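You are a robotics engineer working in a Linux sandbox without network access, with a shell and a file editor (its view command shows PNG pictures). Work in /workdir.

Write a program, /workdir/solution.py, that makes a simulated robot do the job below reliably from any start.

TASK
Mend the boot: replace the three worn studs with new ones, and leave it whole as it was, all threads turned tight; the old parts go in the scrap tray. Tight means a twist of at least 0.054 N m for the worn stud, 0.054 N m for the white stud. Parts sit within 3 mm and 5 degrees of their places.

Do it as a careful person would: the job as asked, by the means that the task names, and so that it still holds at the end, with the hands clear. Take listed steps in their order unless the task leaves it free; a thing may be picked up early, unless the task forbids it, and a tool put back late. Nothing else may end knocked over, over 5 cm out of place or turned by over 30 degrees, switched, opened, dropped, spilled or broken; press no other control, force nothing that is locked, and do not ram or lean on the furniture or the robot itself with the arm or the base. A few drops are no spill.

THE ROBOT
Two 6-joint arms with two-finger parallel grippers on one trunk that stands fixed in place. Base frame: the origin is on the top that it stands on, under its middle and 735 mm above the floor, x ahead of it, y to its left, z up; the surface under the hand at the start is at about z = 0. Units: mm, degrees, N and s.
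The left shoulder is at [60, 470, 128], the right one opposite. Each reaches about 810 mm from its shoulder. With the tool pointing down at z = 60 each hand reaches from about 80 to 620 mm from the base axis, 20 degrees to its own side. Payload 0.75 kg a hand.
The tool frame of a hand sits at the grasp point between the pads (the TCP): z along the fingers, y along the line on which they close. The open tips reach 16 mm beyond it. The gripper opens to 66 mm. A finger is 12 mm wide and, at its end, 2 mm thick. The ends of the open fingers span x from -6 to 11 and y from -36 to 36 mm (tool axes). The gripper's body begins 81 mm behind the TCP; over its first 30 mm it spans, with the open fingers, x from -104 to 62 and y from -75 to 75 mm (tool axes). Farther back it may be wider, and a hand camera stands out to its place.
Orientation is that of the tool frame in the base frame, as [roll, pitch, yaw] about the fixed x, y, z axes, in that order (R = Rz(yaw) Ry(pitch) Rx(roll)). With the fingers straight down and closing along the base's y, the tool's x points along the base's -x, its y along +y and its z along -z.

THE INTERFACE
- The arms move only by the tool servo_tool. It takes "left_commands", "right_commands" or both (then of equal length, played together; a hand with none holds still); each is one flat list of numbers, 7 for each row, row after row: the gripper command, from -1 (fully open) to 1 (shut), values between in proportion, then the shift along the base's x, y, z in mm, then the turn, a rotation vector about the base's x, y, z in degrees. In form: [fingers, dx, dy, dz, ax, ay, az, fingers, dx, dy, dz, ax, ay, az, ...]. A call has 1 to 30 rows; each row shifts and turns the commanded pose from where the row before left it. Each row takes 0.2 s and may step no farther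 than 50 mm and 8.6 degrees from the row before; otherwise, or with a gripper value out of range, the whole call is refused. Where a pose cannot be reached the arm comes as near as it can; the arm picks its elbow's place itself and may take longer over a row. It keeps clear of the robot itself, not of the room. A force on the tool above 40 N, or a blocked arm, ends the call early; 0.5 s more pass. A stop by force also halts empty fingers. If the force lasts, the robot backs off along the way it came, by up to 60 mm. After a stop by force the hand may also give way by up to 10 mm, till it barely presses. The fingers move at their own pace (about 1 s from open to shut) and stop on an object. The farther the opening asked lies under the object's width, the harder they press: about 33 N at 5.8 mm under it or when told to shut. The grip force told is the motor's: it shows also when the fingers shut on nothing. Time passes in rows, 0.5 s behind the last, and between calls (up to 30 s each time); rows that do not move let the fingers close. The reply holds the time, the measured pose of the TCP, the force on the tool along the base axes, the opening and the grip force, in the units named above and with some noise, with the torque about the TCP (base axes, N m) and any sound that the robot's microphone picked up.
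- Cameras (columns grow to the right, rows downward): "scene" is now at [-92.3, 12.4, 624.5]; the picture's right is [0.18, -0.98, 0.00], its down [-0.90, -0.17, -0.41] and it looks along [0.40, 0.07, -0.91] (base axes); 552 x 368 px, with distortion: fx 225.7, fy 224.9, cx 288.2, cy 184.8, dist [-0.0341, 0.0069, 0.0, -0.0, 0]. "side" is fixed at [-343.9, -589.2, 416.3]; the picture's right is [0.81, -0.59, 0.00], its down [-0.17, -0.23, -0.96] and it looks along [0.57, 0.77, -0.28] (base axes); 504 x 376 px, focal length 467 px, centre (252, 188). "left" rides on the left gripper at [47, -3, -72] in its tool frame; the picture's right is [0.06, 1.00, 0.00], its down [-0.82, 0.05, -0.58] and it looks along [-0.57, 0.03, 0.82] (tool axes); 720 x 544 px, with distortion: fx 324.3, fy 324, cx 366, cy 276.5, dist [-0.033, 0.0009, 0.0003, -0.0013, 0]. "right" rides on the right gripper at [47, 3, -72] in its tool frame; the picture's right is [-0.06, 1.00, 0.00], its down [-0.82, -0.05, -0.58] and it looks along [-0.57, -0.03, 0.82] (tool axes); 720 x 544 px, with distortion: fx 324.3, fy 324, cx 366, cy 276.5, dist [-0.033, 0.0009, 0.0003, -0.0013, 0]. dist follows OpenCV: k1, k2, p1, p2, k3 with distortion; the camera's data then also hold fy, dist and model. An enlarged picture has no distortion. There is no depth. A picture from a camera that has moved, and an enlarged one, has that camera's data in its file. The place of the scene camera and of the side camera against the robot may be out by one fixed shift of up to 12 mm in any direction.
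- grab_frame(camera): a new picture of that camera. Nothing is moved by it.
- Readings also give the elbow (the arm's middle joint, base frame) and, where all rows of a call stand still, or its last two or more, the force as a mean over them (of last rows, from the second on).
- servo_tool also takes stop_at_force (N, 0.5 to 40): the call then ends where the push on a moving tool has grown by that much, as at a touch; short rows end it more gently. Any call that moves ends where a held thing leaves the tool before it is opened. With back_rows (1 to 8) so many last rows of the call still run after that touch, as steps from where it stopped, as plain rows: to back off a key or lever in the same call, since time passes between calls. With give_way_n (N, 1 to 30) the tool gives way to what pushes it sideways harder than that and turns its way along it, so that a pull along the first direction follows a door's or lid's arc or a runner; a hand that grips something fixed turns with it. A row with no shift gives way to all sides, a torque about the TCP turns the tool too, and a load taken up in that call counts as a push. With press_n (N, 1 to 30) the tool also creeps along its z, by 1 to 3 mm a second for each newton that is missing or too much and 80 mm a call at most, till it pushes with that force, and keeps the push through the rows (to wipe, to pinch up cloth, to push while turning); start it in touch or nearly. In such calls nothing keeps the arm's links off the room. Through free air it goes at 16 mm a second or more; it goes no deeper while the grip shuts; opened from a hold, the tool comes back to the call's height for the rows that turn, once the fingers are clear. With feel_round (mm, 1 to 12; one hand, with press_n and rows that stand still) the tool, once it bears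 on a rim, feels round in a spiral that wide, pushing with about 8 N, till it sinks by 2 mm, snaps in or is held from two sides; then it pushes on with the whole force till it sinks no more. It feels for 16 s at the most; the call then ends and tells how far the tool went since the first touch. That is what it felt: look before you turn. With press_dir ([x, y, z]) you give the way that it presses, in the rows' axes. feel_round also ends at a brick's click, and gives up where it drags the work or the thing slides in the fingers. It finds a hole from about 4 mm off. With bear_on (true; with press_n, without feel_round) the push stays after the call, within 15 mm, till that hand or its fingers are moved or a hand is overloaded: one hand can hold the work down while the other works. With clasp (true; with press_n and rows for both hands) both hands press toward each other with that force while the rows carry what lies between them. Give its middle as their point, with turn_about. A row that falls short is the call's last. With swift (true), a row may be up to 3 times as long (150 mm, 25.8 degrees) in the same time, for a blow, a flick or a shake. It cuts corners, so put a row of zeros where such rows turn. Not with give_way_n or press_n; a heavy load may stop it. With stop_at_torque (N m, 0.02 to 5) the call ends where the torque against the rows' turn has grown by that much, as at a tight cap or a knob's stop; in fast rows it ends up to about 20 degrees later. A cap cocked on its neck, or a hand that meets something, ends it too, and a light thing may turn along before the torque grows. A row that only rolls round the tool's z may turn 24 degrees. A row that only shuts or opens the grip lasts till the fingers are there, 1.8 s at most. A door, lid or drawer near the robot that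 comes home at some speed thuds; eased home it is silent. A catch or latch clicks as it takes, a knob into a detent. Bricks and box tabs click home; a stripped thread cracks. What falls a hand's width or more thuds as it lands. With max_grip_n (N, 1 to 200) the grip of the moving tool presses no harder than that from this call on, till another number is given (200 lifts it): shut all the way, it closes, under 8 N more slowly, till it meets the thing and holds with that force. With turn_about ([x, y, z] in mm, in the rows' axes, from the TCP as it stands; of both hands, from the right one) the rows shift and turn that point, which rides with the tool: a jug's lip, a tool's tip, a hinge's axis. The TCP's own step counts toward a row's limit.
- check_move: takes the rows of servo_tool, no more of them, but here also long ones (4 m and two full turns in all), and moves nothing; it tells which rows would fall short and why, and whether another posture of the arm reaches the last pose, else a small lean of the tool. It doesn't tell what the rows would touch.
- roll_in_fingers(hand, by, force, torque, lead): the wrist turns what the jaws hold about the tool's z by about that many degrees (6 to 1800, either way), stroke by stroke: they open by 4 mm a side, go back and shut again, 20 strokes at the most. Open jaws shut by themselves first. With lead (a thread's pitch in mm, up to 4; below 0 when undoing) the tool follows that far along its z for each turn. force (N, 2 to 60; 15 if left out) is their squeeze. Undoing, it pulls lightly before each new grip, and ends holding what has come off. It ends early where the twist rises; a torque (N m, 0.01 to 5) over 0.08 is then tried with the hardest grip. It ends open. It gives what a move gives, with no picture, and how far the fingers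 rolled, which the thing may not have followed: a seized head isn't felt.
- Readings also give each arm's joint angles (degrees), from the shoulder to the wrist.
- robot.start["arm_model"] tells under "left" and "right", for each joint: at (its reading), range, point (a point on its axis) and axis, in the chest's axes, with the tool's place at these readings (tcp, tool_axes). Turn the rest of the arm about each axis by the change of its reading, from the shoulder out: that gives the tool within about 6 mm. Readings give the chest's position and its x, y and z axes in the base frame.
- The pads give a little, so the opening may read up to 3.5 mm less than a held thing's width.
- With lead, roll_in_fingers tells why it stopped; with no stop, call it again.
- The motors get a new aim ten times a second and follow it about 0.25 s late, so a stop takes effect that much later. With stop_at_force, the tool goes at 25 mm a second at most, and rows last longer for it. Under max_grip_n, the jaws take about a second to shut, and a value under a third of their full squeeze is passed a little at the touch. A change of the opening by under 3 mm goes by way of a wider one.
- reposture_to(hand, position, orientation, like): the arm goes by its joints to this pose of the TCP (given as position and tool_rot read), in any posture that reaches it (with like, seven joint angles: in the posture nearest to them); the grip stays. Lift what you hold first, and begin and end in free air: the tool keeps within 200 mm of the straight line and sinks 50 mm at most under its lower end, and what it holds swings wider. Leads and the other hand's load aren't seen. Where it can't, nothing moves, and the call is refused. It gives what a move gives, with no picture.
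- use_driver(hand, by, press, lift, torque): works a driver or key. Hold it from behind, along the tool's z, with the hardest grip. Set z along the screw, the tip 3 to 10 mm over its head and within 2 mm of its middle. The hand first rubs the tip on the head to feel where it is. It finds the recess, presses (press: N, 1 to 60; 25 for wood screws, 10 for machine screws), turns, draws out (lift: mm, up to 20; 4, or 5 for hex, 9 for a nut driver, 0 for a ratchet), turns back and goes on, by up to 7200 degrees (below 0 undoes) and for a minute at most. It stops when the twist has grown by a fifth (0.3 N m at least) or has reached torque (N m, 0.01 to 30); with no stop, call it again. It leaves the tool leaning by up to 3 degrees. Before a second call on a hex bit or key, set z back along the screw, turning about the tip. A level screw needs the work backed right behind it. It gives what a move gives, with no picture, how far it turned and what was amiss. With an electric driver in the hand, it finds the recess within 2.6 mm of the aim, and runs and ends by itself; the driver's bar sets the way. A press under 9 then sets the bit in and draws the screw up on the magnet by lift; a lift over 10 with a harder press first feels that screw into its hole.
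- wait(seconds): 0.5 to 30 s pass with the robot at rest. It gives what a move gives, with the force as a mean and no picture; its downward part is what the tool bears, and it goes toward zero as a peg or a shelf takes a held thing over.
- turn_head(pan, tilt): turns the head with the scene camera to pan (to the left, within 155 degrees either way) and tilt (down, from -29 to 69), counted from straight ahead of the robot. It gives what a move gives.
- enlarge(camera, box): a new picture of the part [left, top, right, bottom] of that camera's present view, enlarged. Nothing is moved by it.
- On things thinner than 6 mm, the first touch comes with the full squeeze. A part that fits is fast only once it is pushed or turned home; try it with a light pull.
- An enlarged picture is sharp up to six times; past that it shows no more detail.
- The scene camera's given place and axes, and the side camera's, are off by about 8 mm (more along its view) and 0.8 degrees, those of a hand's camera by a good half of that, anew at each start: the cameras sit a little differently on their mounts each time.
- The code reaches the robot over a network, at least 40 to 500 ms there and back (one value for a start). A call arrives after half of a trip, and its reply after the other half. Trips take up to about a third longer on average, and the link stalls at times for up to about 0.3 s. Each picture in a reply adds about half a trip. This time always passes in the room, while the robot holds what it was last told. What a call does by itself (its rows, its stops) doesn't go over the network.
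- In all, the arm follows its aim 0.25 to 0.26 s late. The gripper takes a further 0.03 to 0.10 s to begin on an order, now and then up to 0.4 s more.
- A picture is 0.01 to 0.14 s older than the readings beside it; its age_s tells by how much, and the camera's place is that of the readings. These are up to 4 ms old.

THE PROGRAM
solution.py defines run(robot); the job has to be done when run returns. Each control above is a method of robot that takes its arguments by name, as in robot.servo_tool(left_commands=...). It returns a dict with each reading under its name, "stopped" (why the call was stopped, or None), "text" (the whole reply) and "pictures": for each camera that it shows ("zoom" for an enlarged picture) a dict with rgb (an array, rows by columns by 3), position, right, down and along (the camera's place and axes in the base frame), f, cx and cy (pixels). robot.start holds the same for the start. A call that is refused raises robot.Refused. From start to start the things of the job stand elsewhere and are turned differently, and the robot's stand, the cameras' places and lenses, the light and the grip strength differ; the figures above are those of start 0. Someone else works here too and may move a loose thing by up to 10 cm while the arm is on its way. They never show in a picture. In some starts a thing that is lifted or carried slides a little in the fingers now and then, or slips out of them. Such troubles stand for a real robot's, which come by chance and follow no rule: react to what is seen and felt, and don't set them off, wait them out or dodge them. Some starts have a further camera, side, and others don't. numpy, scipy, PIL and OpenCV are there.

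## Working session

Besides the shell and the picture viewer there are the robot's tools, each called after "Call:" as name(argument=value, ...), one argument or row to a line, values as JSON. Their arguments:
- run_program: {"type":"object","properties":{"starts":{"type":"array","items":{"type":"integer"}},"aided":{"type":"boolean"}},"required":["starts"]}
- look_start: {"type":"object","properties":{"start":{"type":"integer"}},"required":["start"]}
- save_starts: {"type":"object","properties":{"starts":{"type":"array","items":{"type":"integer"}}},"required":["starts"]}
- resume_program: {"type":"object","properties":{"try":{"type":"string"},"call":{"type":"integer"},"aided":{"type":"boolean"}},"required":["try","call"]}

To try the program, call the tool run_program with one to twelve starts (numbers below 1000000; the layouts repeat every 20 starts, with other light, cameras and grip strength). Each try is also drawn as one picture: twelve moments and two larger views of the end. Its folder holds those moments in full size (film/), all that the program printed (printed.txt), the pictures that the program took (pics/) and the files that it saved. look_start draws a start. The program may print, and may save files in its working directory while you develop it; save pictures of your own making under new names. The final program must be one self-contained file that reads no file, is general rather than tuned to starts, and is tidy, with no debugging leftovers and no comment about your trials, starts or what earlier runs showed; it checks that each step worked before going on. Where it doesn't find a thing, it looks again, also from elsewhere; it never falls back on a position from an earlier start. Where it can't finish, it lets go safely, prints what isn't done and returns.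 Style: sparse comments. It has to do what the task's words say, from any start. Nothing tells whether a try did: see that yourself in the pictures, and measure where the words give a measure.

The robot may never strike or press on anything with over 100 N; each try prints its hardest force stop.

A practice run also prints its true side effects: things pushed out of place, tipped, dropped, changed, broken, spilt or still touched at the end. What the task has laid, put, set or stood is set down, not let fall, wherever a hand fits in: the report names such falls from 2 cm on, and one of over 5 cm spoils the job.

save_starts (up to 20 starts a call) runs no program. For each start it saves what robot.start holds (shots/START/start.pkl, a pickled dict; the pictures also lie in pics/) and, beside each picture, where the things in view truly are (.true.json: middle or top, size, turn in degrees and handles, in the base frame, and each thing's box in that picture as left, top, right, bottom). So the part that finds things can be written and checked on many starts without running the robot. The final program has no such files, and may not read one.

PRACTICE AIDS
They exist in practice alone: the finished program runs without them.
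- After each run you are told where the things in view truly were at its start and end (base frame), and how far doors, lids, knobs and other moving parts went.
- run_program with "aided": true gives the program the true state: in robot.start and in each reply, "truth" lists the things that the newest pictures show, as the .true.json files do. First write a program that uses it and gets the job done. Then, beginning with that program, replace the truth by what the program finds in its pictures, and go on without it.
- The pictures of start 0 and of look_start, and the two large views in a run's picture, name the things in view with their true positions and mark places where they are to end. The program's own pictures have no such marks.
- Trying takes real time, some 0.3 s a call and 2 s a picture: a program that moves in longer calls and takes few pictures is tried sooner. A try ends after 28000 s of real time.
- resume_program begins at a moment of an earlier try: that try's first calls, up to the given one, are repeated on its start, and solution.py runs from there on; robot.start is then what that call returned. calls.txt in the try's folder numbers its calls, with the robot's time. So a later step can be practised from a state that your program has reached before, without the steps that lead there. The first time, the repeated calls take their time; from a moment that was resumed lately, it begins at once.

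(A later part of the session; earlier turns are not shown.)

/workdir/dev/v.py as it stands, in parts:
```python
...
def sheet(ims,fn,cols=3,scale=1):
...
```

```bash
cd /workdir && ls -la . dev runs && wc -l dev/*.py && cat dev/core.py
```

```text
.:
total 32
drwxr-xr-x  7 agent agent 4096 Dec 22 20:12 .
drwxr-xr-x 22 root  root  4096 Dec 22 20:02 ..
drwxr-xr-x  3 agent agent 4096 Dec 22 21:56 dev
drwxr-xr-x  2 agent agent 4096 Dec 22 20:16 pics
drwxr-xr-x 13 agent agent 4096 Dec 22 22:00 runs
drwxr-xr-x 22 agent agent 4096 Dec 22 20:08 shots
-rw-r--r--  1 agent agent 1126 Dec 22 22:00 solution.py
drwxr-xr-x  3 agent agent 4096 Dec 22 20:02 start0

dev:
total 26644
drwxr-xr-x 3 agent agent     4096 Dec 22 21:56 .
drwxr-xr-x 7 agent agent     4096 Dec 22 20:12 ..
drwxr-xr-x 2 agent agent     4096 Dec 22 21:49 __pycache__
-rw-r--r-- 1 agent agent     3057 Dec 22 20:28 ba.py
-rw-r--r-- 1 agent agent     5033 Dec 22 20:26 boot.py
-rw-r--r-- 1 agent agent    10899 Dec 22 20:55 ck_a.pkl
-rw-r--r-- 1 agent agent  1187425 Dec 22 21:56 ck_b.pkl
-rw-r--r-- 1 agent agent    15597 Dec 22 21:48 core.py
-rw-r--r-- 1 agent agent     1114 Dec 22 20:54 dbg.py
-rw-r--r-- 1 agent agent      397 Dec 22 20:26 fing.pkl
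-rw-r--r-- 1 agent agent     2546 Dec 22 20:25 fing.py
-rw-r--r-- 1 agent agent     1161 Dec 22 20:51 k2.py
-rw-r--r-- 1 agent agent     1832 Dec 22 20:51 kin.py
-rw-r--r-- 1 agent agent     1820 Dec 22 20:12 lib.py
-rw-r--r-- 1 agent agent 26007791 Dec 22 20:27 poses.pkl
-rw-r--r-- 1 agent agent      662 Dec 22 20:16 v.py
-rw-r--r-- 1 agent agent     2120 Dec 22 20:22 vis.py

runs:
total 52
drwxr-xr-x 13 agent agent 4096 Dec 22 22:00 .
drwxr-xr-x  7 agent agent 4096 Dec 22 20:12 ..
drwxr-xr-x  3 agent agent 4096 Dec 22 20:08 002_start1
drwxr-xr-x  4 agent agent 4096 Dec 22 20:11 003_start0
drwxr-xr-x  4 agent agent 4096 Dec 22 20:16 004_start1
drwxr-xr-x  4 agent agent 4096 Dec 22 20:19 005_start2
drwxr-xr-x  4 agent agent 4096 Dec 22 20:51 006_start3
drwxr-xr-x  4 agent agent 4096 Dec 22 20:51 006_start4
drwxr-xr-x  4 agent agent 4096 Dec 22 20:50 006_start5
drwxr-xr-x  4 agent agent 4096 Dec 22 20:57 007_start1
drwxr-xr-x  4 agent agent 4096 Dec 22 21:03 008_start1
drwxr-xr-x  4 agent agent 4096 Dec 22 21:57 009_start1
drwxr-xr-x  4 agent agent 4096 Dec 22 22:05 010_start1
   49 dev/ba.py
   88 dev/boot.py
  328 dev/core.py
   20 dev/dbg.py
   48 dev/fing.py
   21 dev/k2.py
   33 dev/kin.py
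   32 dev/lib.py
   12 dev/v.py
   41 dev/vis.py
  672 total
import cv2
import numpy as np
from scipy.ndimage import map_coordinates
from scipy.spatial.transform import Rotation

UP = np.array([0.0, 0.0, 1.0])
DOWN = np.diag([-1.0, 1.0, -1.0])

# The hand: mm and degrees, joints from the shoulder out.
FULL_OPENING = 66.0
TIP = 16.0
DEAD_BAND = np.array([0.10, 0.70, 0.42, 0.22, 0.28, 0.15])

# The parts: mm, heights from the seat that a stud is screwed down on.
FLATS, HEX_HEIGHT, SHANK = 16.4, 8.6, 5.0
CONES = {"new": (7.8, 4.4, 18.0), "worn": (7.7, 6.8, 11.6)}
SOLE_HEIGHT = 134.0
SOLE_SEATS = [(-23, -90), (29, -90), (-29, -32), (29, -32), (-21.5, 98), (21.5, 98)]


def turn(vector):
    return Rotation.from_rotvec(np.array(vector, float), degrees=True).as_matrix()


def turn_of(matrix):
    return Rotation.from_matrix(matrix).as_rotvec(degrees=True)


def norm(v):
    return np.linalg.norm(v, axis=-1)


class Camera:
    def __init__(self, picture, place=None, axes=None):
        self.picture = picture
        if place is None:
            place = np.array(picture["position"], float)
            axes = Rotation.from_matrix(np.c_[picture["right"], picture["down"], picture["along"]]).as_matrix()
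        self.place, self.axes = place, axes
        self.focal = np.array([picture["f"], picture.get("fy", picture["f"])], float)
        self.centre = np.array([picture["cx"], picture["cy"]], float) - 0.5
        self.dist = np.array(picture.get("dist", np.zeros(5)), float)

    def moved(self, step, pivot):
        spin = turn(step[3:])
        return Camera(self.picture, pivot + spin @ (self.place - pivot) + step[:3], spin @ self.axes)

    def pixels(self, points):
        local = (np.asarray(points, float) - self.place) @ self.axes
        depth = np.maximum(local[..., 2], 1.0)
        x, y = local[..., 0] / depth, local[..., 1] / depth
        r2 = np.minimum(x * x + y * y, 4.0)
        k1, k2, p1, p2 = self.dist[:4]
        radial = 1 + k1 * r2 + k2 * r2 * r2
        bent = [x * radial + 2 * p1 * x * y + p2 * (r2 + 2 * x * x), y * radial + p1 * (r2 + 2 * y * y) + 2 * p2 * x * y]
        return np.stack(bent, -1) * self.focal + self.centre


def sample(image, pixels):
    return map_coordinates(image, [pixels[..., 1], pixels[..., 0]], order=1, mode="nearest")


def find_edges(image, pixels, normals, reach):
    """Offset and steepness of the steepest fall of the image along each normal."""
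    steps = np.arange(-reach - 1, reach + 1.01, 0.5)
    line = pixels[:, None] + normals[:, None] * steps[:, None]
    across = (normals[:, ::-1] * [-1, 1])[:, None]
    profile = sum(sample(image, line + across * k) for k in (-1, 0, 1)) / 3
    fall = (profile[:, :-4] - profile[:, 4:]) / 2
    best = np.clip(fall.argmax(1), 1, fall.shape[1] - 2)
    before, peak, after = (fall[np.arange(len(best)), best + k] for k in (-1, 0, 1))
    fraction = np.clip((before - after) / (2 * np.minimum(before - 2 * peak + after, -1e-6)), -1, 1)
    return steps[2:-2][best] + 0.5 * fraction, np.where(peak >= np.maximum(before, after), peak, 0)


def solve(residuals, start, spread, scale):
    """Robust least squares with a prior of the given spread round zero."""
    x = np.array(start, float)
    for _ in range(4):
        r = residuals(x)
        jacobian = np.array([(residuals(x + d) - r) / 1e-3 for d in np.eye(len(x)) * 1e-3]).T
        weighted = jacobian.T / (1 + (r / scale) ** 2)
        x -= np.linalg.solve(weighted @ jacobian + np.diag(spread ** -2.0), weighted @ r + x / spread ** 2)
    return x


def ring(radius, height, count, start=0.0):
    angle = np.radians(start) + np.arange(count) * 2 * np.pi / count
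    return np.c_[radius * np.cos(angle), radius * np.sin(angle), np.full(count, height)]


def stud_solids(kind, yaw):
    foot, top, height = CONES[kind]
    corner = FLATS / np.sqrt(3)
    return [np.r_[ring(corner, 0, 6, yaw), ring(corner, HEX_HEIGHT, 6, yaw)],
            np.r_[ring(foot, HEX_HEIGHT, 16), ring(top, height, 16)]]


def within(polygon, pixels, margin):
    side = np.roll(polygon, -1, 0) - polygon
    outward = side[:, ::-1] * [1, -1] / np.maximum(norm(side), 1e-6)[:, None]
    return (((pixels[:, None] - polygon) * outward).sum(2) < margin).all(1)


def silhouette(camera, solids, gap=2.5):
    """Points on the outline of a union of convex solids, with their outward normals in the picture."""
    hulls = [s[cv2.convexHull(camera.pixels(s).astype(np.float32), returnPoints=False).ravel()] for s in solids]
    polygons = [camera.pixels(h) for h in hulls]
    points, normals = [], []
    for k, (hull, polygon) in enumerate(zip(hulls, polygons)):
        side = np.roll(polygon, -1, 0) - polygon
        run = np.r_[0, np.cumsum(norm(side))]
        at = np.arange(gap / 2, run[-1], max(gap, run[-1] / 200))
        i = np.searchsorted(run, at) - 1
        share = ((at - run[i]) / norm(side)[i])[:, None]
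        free = np.ones(len(at), bool)
        for other in polygons[:k] + polygons[k + 1:]:
            free &= ~within(other, polygon[i] + side[i] * share, 0.5)
        points.append((hull[i] + (np.roll(hull, -1, 0) - hull)[i] * share)[free])
        normals.append((side[i, ::-1] * [1, -1] / norm(side)[i, None])[free])
    return np.vstack(points), np.vstack(normals)


def warm_light(rgb):
    """A grey picture in which both white and brown studs stand out from the dark sole."""
    red, blue = rgb[..., 0].astype(np.float32), rgb[..., 2].astype(np.float32)
    return cv2.GaussianBlur(10 * np.sqrt(red + 1.5 * np.maximum(red - blue, 0)), (0, 0), 0.7)


def finger_edges(camera, opening):
    """Points on the fingers' straight outer edges in the tool frame, with normals that point into the fingers."""
    lines = [((9.1, 0, TIP), (-1.0, 0, TIP), 8, -1), ((-1.0, 0, TIP), (-17.2, 4.5, TIP - 45), 20, -1),
             ((9.1, 1, TIP), (14.8, 13.5, TIP - 28), 20, 1)]
    points, normals = [], []
    for side in (-1, 1):
        for a, b, count, inward in lines:
            line = (np.linspace(a, b, count + 4)[2:-2] + [0, opening / 2 - 0.1, 0]) * [1, side, 1]
            along = np.diff(camera.pixels(line[[0, -1]]), axis=0)[0]
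            points.append(line)
            normals += [along[::-1] * [-1, 1] / norm(along) * inward * side] * count
    return np.vstack(points), np.array(normals)


def finger_mask(camera, opening):
    mask = np.zeros(camera.picture["rgb"].shape[:2], np.uint8)
    shape = np.array([(9, 0, 16), (-1, 0, 16), (-23, 6, -45), (-23, 80, -45), (16, 80, -18), (16, 16, -18), (9, 1.2, 16)])
    for side in (-1, 1):
        corners = camera.pixels((shape + [0, opening / 2, 0]) * [1, side, 1])
        cv2.fillPoly(mask, [np.int32(np.clip(corners, -5000, 5000))], 1)
    return cv2.dilate(mask, np.ones((9, 9), np.uint8))


def in_view(mask, pixels):
    limit = np.array(mask.shape[::-1]) - 1
    at = np.int32(np.clip(pixels, 0, limit))
    return ((pixels > 4) & (pixels < limit - 4)).all(-1) & (mask[at[..., 1], at[..., 0]] == 0)


class Seat:
    def __init__(self, place, kind, yaw):
        self.place, self.kind, self.yaw = np.array(place, float), kind, yaw
        self.rise = 0.0

    def solids(self):
        if self.kind is None:
            return []
        return [s + self.place + UP * self.rise for s in stud_solids(self.kind, self.yaw)]


def outlines(camera, seats):
    parts = [silhouette(camera, s.solids()) for s in seats if s.solids()]
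    return np.vstack([p for p, _ in parts]), np.vstack([n for _, n in parts])


def search_pose(camera, seats, image, mask, pivot):
    blurred = cv2.GaussianBlur(image, (0, 0), 2.5)
    slope = np.dstack([cv2.Sobel(blurred, -1, 1, 0), cv2.Sobel(blurred, -1, 0, 1)]) / 8
    slope *= ((1 - mask) / (norm(slope) + 1))[..., None]
    slope[[0, -1]] = slope[:, [0, -1]] = 0
    shifts = np.stack(np.meshgrid(*[np.arange(-90, 91, 3)] * 2), -1).reshape(-1, 1, 2)
    best = (-1.0,)
    for roll in range(-10, 11, 2):
        for rise in (-10, 0, 10):
            trial = camera.moved(np.array([0, 0, rise, 0, 0, roll]), pivot)
            points, normals = (a[::3] for a in outlines(trial, seats))
            pixels = trial.pixels(points) + shifts
            at = np.int32(np.clip(pixels + 0.5, 0, np.array(mask.shape[::-1]) - 1))
            score = -(slope[at[..., 1], at[..., 0]] * normals).sum(2).mean(1)
            if score.max() > best[0]:
                best = (score.max(), points, pixels[score.argmax()])
    _, points, pixels = best
    return solve(lambda x: 0.1 * (camera.moved(x, pivot).pixels(points) - pixels).ravel(), np.zeros(6), np.array([10, 10, 10, 4, 4, 4.0]), 10)


def refine_pose(camera, seats, image, mask, pivot, step, spread, reaches=(10, 6, 4, 3, 2, 2)):
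    for reach in reaches:
        trial = camera.moved(step, pivot)
        points, normals = outlines(trial, seats)
        seen = in_view(mask, trial.pixels(points))
        points, normals = points[seen], normals[seen]
        offset, steepness = find_edges(image, trial.pixels(points), normals, reach)
        edge, weight = trial.pixels(points) + normals * offset[:, None], np.clip(steepness / 6, 0, 1)
        step = solve(lambda x: ((camera.moved(x, pivot).pixels(points) - edge) * normals).sum(1) * weight, step, spread, max(0.5, reach / 4))
    return step, int(((abs(offset) < 1) & (weight > 0.4)).sum()), len(offset)


class Hand:
    def __init__(self, robot, side):
        self.robot, self.side, self.state = robot, side, robot.start
        model, real = robot.start["arm_model"][side], [0, 1, 3, 4, 5, 6]
        chest = np.array(robot.start["chest position"], float)
        self.home, self.range = np.array(model["at"])[real], np.array(model["range"])[real]
        self.points, self.axes = np.array(model["point"])[real] + chest, np.array(model["axis"])[real]
        self.axes /= norm(self.axes)[:, None]
        self.home_pose = np.array(model["tcp"]) + chest, Rotation.from_matrix(np.array(model["tool_axes"]).T).as_matrix()
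        camera, (place, axes) = Camera(robot.start["pictures"][side]), self.reading()
        self.mount = axes.T @ (camera.place - place), axes.T @ camera.axes
        self.shift, self.spin = np.zeros(3), np.eye(3)
        self.band = DEAD_BAND.copy()
        self.grip = -1.0

    def read(self, name):
        return np.array(self.state[f"{self.side}_{name}"], float)

    def reading(self):
        return self.read("position"), Rotation.from_euler("xyz", self.read("tool_rot"), degrees=True).as_matrix()

    def joints(self):
        return self.read("joint angles")[[0, 1, 3, 4, 5, 6]]

    def pose(self):
        place, axes = self.reading()
        return place + self.shift, self.spin @ axes

    def forward(self, joints):
        spin, shift, axes, points = np.eye(3), np.zeros(3), [], []
        for axis, point, angle in zip(self.axes, self.points, joints - self.home):
            axes.append(spin @ axis)
            points.append(spin @ point + shift)
            step = turn(axis * angle)
            spin, shift = spin @ step, shift + spin @ (point - step @ point)
        place = spin @ self.home_pose[0] + shift
        jacobian = np.r_[np.radians(np.cross(axes, place - np.array(points))).T, np.array(axes).T]
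        return place, spin @ self.home_pose[1], jacobian

    def call(self, control, **arguments):
        self.state = getattr(self.robot, control)(**arguments)
        return self.state

    def play(self, steps, **options):
        rows = [float(v) for step in steps for v in (self.grip, *step)]
        return self.call("servo_tool", **{f"{self.side}_commands": rows}, **options)

    def set_opening(self, opening, **options):
        self.grip = float(np.clip(1 - 2 * opening / FULL_OPENING, -1, 1))
        return self.play(np.zeros((1, 6)), **options)

    def gap_to(self, place, axes):
        here, facing = self.pose()
        return np.r_[place - here, self.spin.T @ turn_of(axes @ facing.T)]

    def travel(self, place, axes, pace=35.0):
        gap = self.gap_to(place, axes)
        count = int(max(1, np.ceil(norm(gap[:3]) / pace), np.ceil(norm(gap[3:]) / 8.4)))
        self.play([gap / count] * count)

    def nudge(self, place, axes, pace=8.0):
        """A short straight move: the joints are led through their friction, then left free of it."""
        gap, jacobian = self.gap_to(place, axes), self.forward(self.joints())[2]
        wanted = np.linalg.solve(jacobian, gap)
        wanted[3:][abs(wanted[3:]) < 0.3] = 0
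        wanted[:3] = np.linalg.solve(jacobian[:3, :3], gap[:3] - jacobian[:3, 3:] @ wanted[3:])
        wanted[:3][abs(wanted[:3]) * norm(jacobian[:3, :3].T) < 0.2] = 0
        gap, lead = jacobian @ wanted, jacobian @ (np.sign(wanted) * self.band)
        count = int(max(1, np.ceil(norm(gap[:3]) / pace), np.ceil(norm(gap[3:]) / 4)))
        before = self.gap_to(place, axes)
        self.play([lead + gap / count] + [gap / count] * (count - 1) + [np.zeros(6)] * 2 + [-lead])
        done = np.linalg.solve(jacobian, before - self.gap_to(place, axes))
        self.band = np.clip(self.band + 0.4 * np.sign(wanted) * (wanted - done), 0.2 * DEAD_BAND, 1.6 * DEAD_BAND)
        return wanted, done

    def settle(self, place, axes, tolerance=0.5, tries=8):
        for _ in range(tries):
            gap = self.gap_to(place, axes)
            if norm(gap[:3]) < tolerance and norm(gap[3:]) < 0.8:
                return True
            wanted, done = self.nudge(place, axes)
            print("   nudge", self.gap_to(place, axes), self.band)
        return False

    def snapshot(self):
        picture = self.robot.grab_frame(camera=self.side)["pictures"][self.side]
        return Camera(picture, *self.mount)

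    def in_world(self, camera):
        place, axes = self.pose()
        return Camera(camera.picture, place + axes @ camera.place, axes @ camera.axes)

    def calibrate(self):
        camera = self.snapshot()
        image = cv2.GaussianBlur(camera.picture["rgb"][..., 0].astype(np.float32), (0, 0), 0.7)
        points, normals = finger_edges(camera, self.read("grip_width"))
        step = np.zeros(6)
        for reach in (25, 15, 8, 4, 3, 2):
            pixels = camera.moved(step, camera.place).pixels(points)
            offset, steepness = find_edges(image, pixels, normals, reach)
            edge, clear = pixels + normals * offset[:, None], steepness > 4
            step = solve(lambda x: ((camera.moved(x, camera.place).pixels(points) - edge) * normals).sum(1) * clear, step, np.array([3, 3, 3, 0.1, 0.1, 0.1]), max(0.5, reach / 3))
        camera = camera.moved(step, camera.place)
        self.mount = camera.place, camera.axes
        print("mount", step, ((abs(offset) < 1) & clear).mean())

    def look(self, seats, wide=False):
        local = self.snapshot()
        camera, pivot = self.in_world(local), self.pose()[0]
        image, mask = warm_light(camera.picture["rgb"]), finger_mask(local, self.read("grip_width"))
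        step = search_pose(camera, seats, image, mask, pivot) if wide else np.zeros(6)
        spread = np.array([10, 10, 10, 4, 4, 4.0]) if wide else np.array([2, 2, 2, 0.7, 0.7, 0.7])
        step, good, total = refine_pose(camera, seats, image, mask, pivot, step, spread)
        self.shift, self.spin = self.shift + step[:3], turn(step[3:]) @ self.spin
        print("look", self.side, step, good, total, "offset", self.shift, turn_of(self.spin))
        return camera.moved(step, pivot)

    def roll(self, angle, rise=0.0, pace=20.0, **options):
        """Turns about the tool's own axis, anticlockwise as seen from the wrist."""
        count = int(np.ceil(abs(angle) / pace))
        back = -self.reading()[1][:, 2]
        return self.play([np.r_[back * rise, back * angle] / count] * count, **options)
```

```bash
cd /workdir && cat dev/dbg.py dev/v.py dev/vis.py dev/kin.py; echo ------; cat solution.py; nproc; free -g
```

```text
import pickle, numpy as np
np.set_printoptions(precision=2,suppress=True,linewidth=200)
def studs(r):
    return [(t['name'][:5],t['centre'],t['yaw'],t['tilt']) for t in r.get('truth',[]) if t['name'] in('worn stud','white stud')]
def near(r,p,d=25):
    return [s for s in studs(r) if np.linalg.norm(np.array(s[1])[:2]-p[:2])<d]
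def show(h,tag='',text=False):
    r=h.state; p,R=h.pose()
    print(tag,'t',r['time'],'p',p,'z',R[:,2],'q',h.joints(),'F',h.read('wrist_force'),'T',h.read('torque'),'w',h.read('grip_width'),h.read('grip_force'),r['stopped'],near(r,p))
    if text: print('    |',' | '.join(l for l in r['text'].split('\n') if not l.startswith(('left','right','chest','head','time'))))
def save(name,**o):
    hs=[v for v in o.values() if hasattr(v,'robot')]; rb=[h.robot for h in hs]
    for h in hs: h.robot=None
    pickle.dump(o,open(f'/workdir/dev/ck_{name}.pkl','wb'))
    for h,r in zip(hs,rb): h.robot=r
def restore(name,robot):
    o=pickle.load(open(f'/workdir/dev/ck_{name}.pkl','rb'))
    for h in o.values():
        if hasattr(h,'robot'): h.robot=robot; h.state=robot.start
    return o
import pickle,glob,sys,cv2,numpy as np
def load(run,pat='*'):
    return [dict(pickle.load(open(f,'rb')),f=f) for f in sorted(glob.glob(f'/workdir/runs/{run}*/s{pat}.pkl'))]
def sheet(ims,fn,cols=3,scale=1):
    h=max(i.shape[0] for i in ims); w=max(i.shape[1] for i in ims)
    rows=(len(ims)+cols-1)//cols
    o=np.zeros((rows*h,cols*w,3),np.uint8)
    for k,i in enumerate(ims):
        if i.ndim==2: i=np.dstack([i]*3)
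        o[k//cols*h:k//cols*h+i.shape[0],k%cols*w:k%cols*w+i.shape[1]]=i
    if scale!=1: o=cv2.resize(o,None,fx=scale,fy=scale,interpolation=cv2.INTER_AREA if scale<1 else cv2.INTER_CUBIC)
    cv2.imwrite('/workdir/pics/'+fn,o[...,::-1])
import numpy as np, cv2
from scipy.spatial.transform import Rotation as Rot
from scipy.ndimage import map_coordinates
np.set_printoptions(precision=2,suppress=True,linewidth=200)
def rv(v): return Rot.from_rotvec(np.array(v,float),degrees=True).as_matrix()
def logr(R): return Rot.from_matrix(R).as_rotvec(degrees=True)
def toolpose(r,h): return np.array(r[h+'_position']),Rot.from_euler('xyz',r[h+'_tool_rot'],degrees=True).as_matrix()
class Cam:
    def __init__(s,pic,c=None,R=None):
        s.pic=pic
        s.c=np.array(pic['position'],float) if c is None else c
        s.R=Rot.from_matrix(np.c_[pic['right'],pic['down'],pic['along']]).as_matrix() if R is None else R
        s.f=np.array([pic['f'],pic.get('fy',pic['f'])]); s.o=np.array([pic['cx'],pic['cy']])-0.5
        s.k=np.array(pic.get('dist',np.zeros(5)),float)
    def moved(s,d,pivot=None):
        pivot=s.c if pivot is None else pivot
        Q=rv(d[3:]); return Cam(s.pic,pivot+Q@(s.c-pivot)+d[:3],Q@s.R)
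    def px(s,P):
        X=(np.asarray(P,float)-s.c)@s.R
        z=np.maximum(X[...,2],1e-3); x,y=X[...,0]/z,X[...,1]/z
        r2=np.minimum(x*x+y*y,4); k1,k2,p1,p2,_=s.k
        a=1+k1*r2+k2*r2*r2
        return np.stack([x*a+2*p1*x*y+p2*(r2+2*x*x),y*a+p1*(r2+2*y*y)+2*p2*x*y],-1)*s.f+s.o
    def ray(s,uv):
        K=np.array([[s.f[0],0,s.o[0]],[0,s.f[1],s.o[1]],[0,0,1]])
        n=cv2.undistortPoints(np.asarray(uv,float).reshape(-1,1,2),K,s.k).reshape(-1,2)
        return np.c_[n,np.ones(len(n))]@s.R.T
    def on(s,uv,z):
        d=s.ray(uv); return s.c+d*((z-s.c[2])/d[:,2])[:,None]
def sample(img,uv):
    return map_coordinates(img,[uv[...,1],uv[...,0]],order=1,mode='nearest')
def search(img,uv,n,rng,sign):
    t=np.arange(-rng-1,rng+1.01,0.5)
    tg=np.c_[-n[:,1],n[:,0]]
    pr=sum(sample(img,uv[:,None]+n[:,None]*t[None,:,None]+tg[:,None]*o) for o in(-1,0,1))/3
    g=(pr[:,4:]-pr[:,:-4])/2*np.reshape(sign,(-1,1)); t=t[2:-2]
    k=np.clip(g.argmax(1),1,len(t)-2); i=np.arange(len(k))
    a,b,c=g[i,k-1],g[i,k],g[i,k+1]
    ok=(b>=a)&(b>=c)
    off=np.clip((a-c)/(2*np.minimum(a-2*b+c,-1e-6)),-1,1)
    return t[k]+0.5*off,b*ok
from vis import *
import pickle
class Kin:
    def __init__(s,m,chest):
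        k=[0,1,3,4,5,6]; s.q0=np.array(m['at'])[k]; s.P=np.array(m['point'])[k]+chest; s.A=np.array(m['axis'])[k]; s.A/=np.linalg.norm(s.A,axis=1)[:,None]
        s.t=np.array(m['tcp'])+chest; s.R=Rot.from_matrix(np.array(m['tool_axes']).T).as_matrix()
    def fk(s,q):
        R=np.eye(3); t=np.zeros(3); ax=[];pt=[]
        for a,p,d in zip(s.A,s.P,q-s.q0):
            ax.append(R@a); pt.append(R@p+t); Q=rv(a*d); t=t+R@(p-Q@p); R=R@Q
        p=R@s.t+t; ax=np.array(ax)
        return p,R@s.R,np.r_[np.cross(ax,p-np.array(pt)).T*np.pi/180,ax.T]
    def ik(s,p,R,q):
        for _ in range(20):
            a,B,J=s.fk(q); q=q+np.linalg.solve(J,np.r_[p-a,logr(R@B.T)])
        return q
if __name__=='__main__':
  for st in (3,4,5):
    am,ch,L=pickle.load(open(f'../runs/006_start{st}/log.pkl','rb'))
    for h in('left','right'):
        K=Kin(am[h],np.array(ch)); E=[];T=[];FE=[]
        for hh,(cp,cR),r in L:
            if hh!=h: continue
            q=np.array(r[h+'_joint angles'])[[0,1,3,4,5,6]]; p,R=toolpose(r,h); FE.append(K.fk(q)[0]-p)
            qm=K.ik(p,R,q); qc=K.ik(cp,cR,q); J=K.fk(qm)[2]
            E.append(qc-qm); T.append(J[:3].T@np.array(r[h+'_wrist_force'])*180/np.pi/1000+J[3:].T@np.array(r[h+'_torque']))
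        E=np.array(E);T=np.array(T)
        print(st,h,'fkerr',np.abs(FE).max(0))
        for sl in (slice(0,22),slice(22,44)):
            e,t=E[sl],T[sl]
            f=[np.polyfit(t[:,j],e[:,j],1) for j in range(6)]
            print('  e',np.percentile(e,8,0),np.percentile(e,92,0),'tau',np.percentile(t,8,0),np.percentile(t,92,0)); print('     slope',np.array(f)[:,0],'off',np.array(f)[:,1],'res',np.array([np.std(e[:,j]-np.polyval(f[j],t[:,j])) for j in range(6)]))
        if st==3 and h=='left': print(np.c_[E,T][:14])
------
import sys; sys.path.insert(0,'/workdir/dev')
from core import *; from dbg import *
def ik(H,p,R):
    q=H.joints()
    for _ in range(12):
        a,B,J=H.forward(q); q=q+np.linalg.solve(J,np.r_[p-a,turn_of(R@B.T)])
    return q
def run(robot):
    L,R=Hand(robot,'left'),Hand(robot,'right')
    R.travel([250,-300,300],DOWN); log=[]
    for P in ([236,10,200],[200,210,200]):
        A=turn([0,0,-60])@DOWN; P=np.array(P,float)
        r=L.call('reposture_to',hand='left',position=P.tolist(),orientation=Rotation.from_matrix(A).as_euler('xyz',degrees=True).tolist()); show(L,'repost',1)
        L.play(np.zeros((2,6))); show(L,'still')
        L.play([[0,0,0,0,0,20]]*6); show(L,'r120'); L.play([[0,0,0,0,0,-20]]*6); show(L,'r0')
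        q=ik(L,P,A); cp,cR=P,A
        for j,st in ((0,.1),(1,.4),(2,.3),(4,.3)):
            for s in [1]*6+[-1]*10+[1]*4:
                q=q.copy(); q[j]+=s*st; p,B,_=L.forward(q)
                L.play([np.r_[p-cp,turn_of(B@cR.T)],np.zeros(6)]); cp,cR=p,B
                log.append((j,q,ik(L,*L.reading()),L.read('wrist_force'),L.read('torque')))
    pickle.dump(log,open('log.pkl','wb'))
2
               total        used        free      shared  buff/cache   available
Mem:               3           0           3           0           0           3
Swap:              0           0           0
```

View /workdir/start0/pics/000_scene.png

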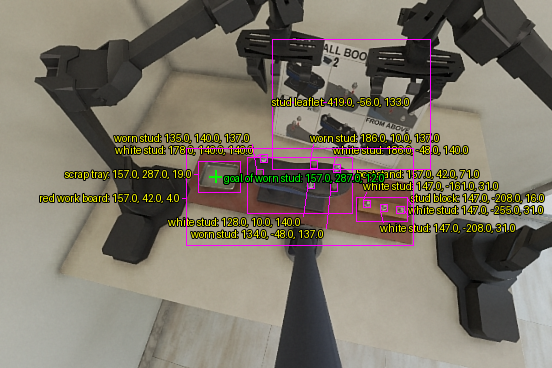

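```bash
cd /workdir && ls runs/009_start1 runs/009_start1/pics runs/007_start1/pics | head -80; cat shots/1/pics/000_scene.true.json | head -c 3000; ls shots/1/pics
```

```text
runs/007_start1/pics:
000_left.json
000_left.png
000_right.json
000_right.png
000_scene.json
000_scene.png
000_side.json
000_side.png
003_left.json
003_left.png
007_left.json
007_left.png
019_left.json
019_left.png
032_left.json
032_left.png
043_left.json
043_left.png
054_left.json
054_left.png
056_left.json
056_left.png
059_left.json
059_left.png
061_left.json
061_left.png
062_zoom.json
062_zoom.png

runs/009_start1:
calls.txt
film
film.png
pics
printed.txt
solution.py

runs/009_start1/pics:
055_left.json
055_left.png
065_left.json
065_left.png
078_left.json
078_left.png
092_left.json
092_left.png
106_left.json
106_left.png
117_left.json
117_left.png
128_left.json
128_left.png
141_left.json
141_left.png
144_left.json
144_left.png
145_zoom.json
145_zoom.png
{"time_s": 0.0, "things": [{"name": "white stud", "centre": [197.0, -161.0, 31.0], "size": [16.0, 19.0, 23.0], "yaw": -90.0, "tilt": 0, "foot_top_z": [19.0, 42.0], "box": [367, 208, 376, 218]}, {"name": "white stud", "centre": [236.0, -48.0, 140.0], "size": [16.0, 19.0, 23.0], "yaw": -90.0, "tilt": 0, "foot_top_z": [129.0, 152.0], "box": [320, 163, 328, 174]}, {"name": "white stud", "centre": [178.0, 10.0, 140.0], "size": [16.0, 19.0, 23.0], "yaw": -90.0, "tilt": 0, "foot_top_z": [129.0, 152.0], "box": [288, 189, 297, 200]}, {"name": "white stud", "centre": [197.0, -208.0, 31.0], "size": [16.0, 19.0, 23.0], "yaw": -90.0, "tilt": 0, "foot_top_z": [19.0, 42.0], "box": [389, 208, 398, 218]}, {"name": "white stud", "centre": [197.0, -255.0, 31.0], "size": [16.0, 19.0, 23.0], "yaw": -90.0, "tilt": 0, "foot_top_z": [19.0, 42.0], "box": [410, 209, 420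, 218]}, {"name": "white stud", "centre": [228.0, 140.0, 140.0], "size": [16.0, 19.0, 23.0], "yaw": -90.0, "tilt": 0, "foot_top_z": [129.0, 152.0], "box": [221, 165, 232, 176]}, {"name": "worn stud", "centre": [184.0, -48.0, 137.0], "size": [16.0, 19.0, 18.0], "yaw": -90.0, "tilt": 0, "foot_top_z": [129.0, 146.0], "box": [320, 187, 329, 199]}, {"name": "worn stud", "centre": [236.0, 10.0, 137.0], "size": [16.0, 19.0, 18.0], "yaw": -90.0, "tilt": 0, "foot_top_z": [129.0, 146.0], "box": [289, 163, 298, 174]}, {"name": "worn stud", "centre": [185.0, 140.0, 137.0], "size": [16.0, 19.0, 18.0], "yaw": -90.0, "tilt": 0, "foot_top_z": [129.0, 146.0], "box": [218, 185, 228, 195]}, {"name": "scrap tray", "top": [207.0, 287.0, 12.0], "size": [104.0, 79.0], "yaw": -87.0}, {"name": "boot stand", "centre": [207.0, 42.0, 71.0], "size": [275.0, 110.0, 126.0], "yaw": -90.0, "tilt": 0, "foot_top_z": [8.0, 134.0], "box": [206, 165, 347, 233]}, {"name": "stud block", "centre": [197.0, -208.0, 16.0], "size": [140.0, 40.0, 16.0], "yaw": -90.0, "tilt": 0, "foot_top_z": [8.0, 24.0], "box": [359, 205, 426, 226]}, {"name": "stud leaflet", "centre": [483.0, 66.0, 133.0], "size": [420.0, 193.0, 265.0], "yaw": -80.0, "tilt": 0, "foot_top_z": [0.0, 265.0], "box": [165, 7, 365, 157]}, {"name": "red work board", "centre": [207.0, 42.0, 4.0], "size": [680.0, 190.0, 8.0], "yaw": -90.0, "tilt": 0, "foot_top_z": [0.0, 8.0], "box": [121, 172, 439, 256]}, {"name": "scrap tray", "centre": [207.0, 287.0, 19.0], "size": [110.0, 85.0, 22.0], "yaw": -87.0, "tilt": 0, "foot_top_z": [8.0, 30.0], "box": [142, 187, 198, 224]}]}000_left.json
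000_left.png
000_left.true.json
000_right.json
000_right.png
000_right.true.json
000_scene.json
000_scene.png
000_scene.true.json
000_side.json
000_side.png
000_side.true.json
```

```bash
cd /workdir && python3 -c "
import sys; sys.path.insert(0,'dev')
from v import *
ims=[cv2.imread(f)[...,::-1] for f in ['runs/007_start1/pics/007_left.png','runs/007_start1/pics/019_left.png','runs/007_start1/pics/043_left.png','runs/009_start1/pics/144_left.png']]
sheet(ims,'a.png',2)
"; cat runs/009_start1/solution.py; cat runs/007_start1/solution.py
```

```text
import sys; sys.path.insert(0,'/workdir/dev')
from core import *; from dbg import *
def run(robot):
    o=restore('a',robot); L,R,seats=o['L'],o['R'],o['seats']
    s=seats[3]; A=turn([0,0,-60-120])@DOWN
    L.roll(-120); show(L,'back')
    for k in range(8):
        L.settle(s.place+UP*(17.5+k*0.7),A,0.7,4); show(L,'set')
        L.set_opening(0,max_grip_n=20); show(L,'shut')
        L.roll(240,0.8); show(L,'turned',1); L.snapshot()
        L.play([[0,0,2,0,0,0]]*3); show(L,'pull')
        if near(L.state,s.place)[0][1][2]>143: break
        L.play([[0,0,-2,0,0,0]]*3); show(L,'unpull')
        L.set_opening(27); show(L,'open'); L.roll(-240)
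    L.play([[0,0,5,0,0,0]]*6); show(L,'up'); L.snapshot(); robot.enlarge(camera='left',box=[280,140,460,280])
    save('b',L=L,R=R,seats=seats)
import sys; sys.path.insert(0,'/workdir/dev')
from core import *; from dbg import *
def run(robot):
    b=[t['centre'] for t in robot.start['truth'] if t['name']=='boot stand'][0]
    seats=[Seat((b[0]+x,b[1]+y,134),k,0) for (x,y),k in zip(SOLE_SEATS,['worn','new','new','worn','worn','new'])]
    L,R=Hand(robot,'left'),Hand(robot,'right')
    R.travel([250,-300,300],DOWN)
    L.travel([380,400,260],DOWN); L.calibrate()
    L.travel([b[0]+20,b[1],260],DOWN); L.play(np.zeros((2,6))); L.look(seats,True)
    s=seats[3]; A=turn([0,0,-60])@DOWN
    L.travel(s.place+UP*55,A); L.settle(s.place+UP*55,A,1); L.look(seats); L.set_opening(30); L.settle(s.place+UP*40,A); L.look(seats); show(L)
    L.settle(s.place+UP*25,A); L.look(seats); 
    L.settle(s.place+UP*17.5,A); L.look(seats); show(L)
    save('a',L=L,R=R,seats=seats)
    L.set_opening(0,max_grip_n=15); show(L,'shut',1); L.look(seats)
    L.call('roll_in_fingers',hand='left',by=-1800,lead=-1.0,force=20); show(L,'roll',1); L.look(seats)
    L.play([[0,0,5,0,0,0]]*4); show(L,'up'); L.snapshot(); robot.enlarge(camera='left',box=[280,140,460,280])
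```

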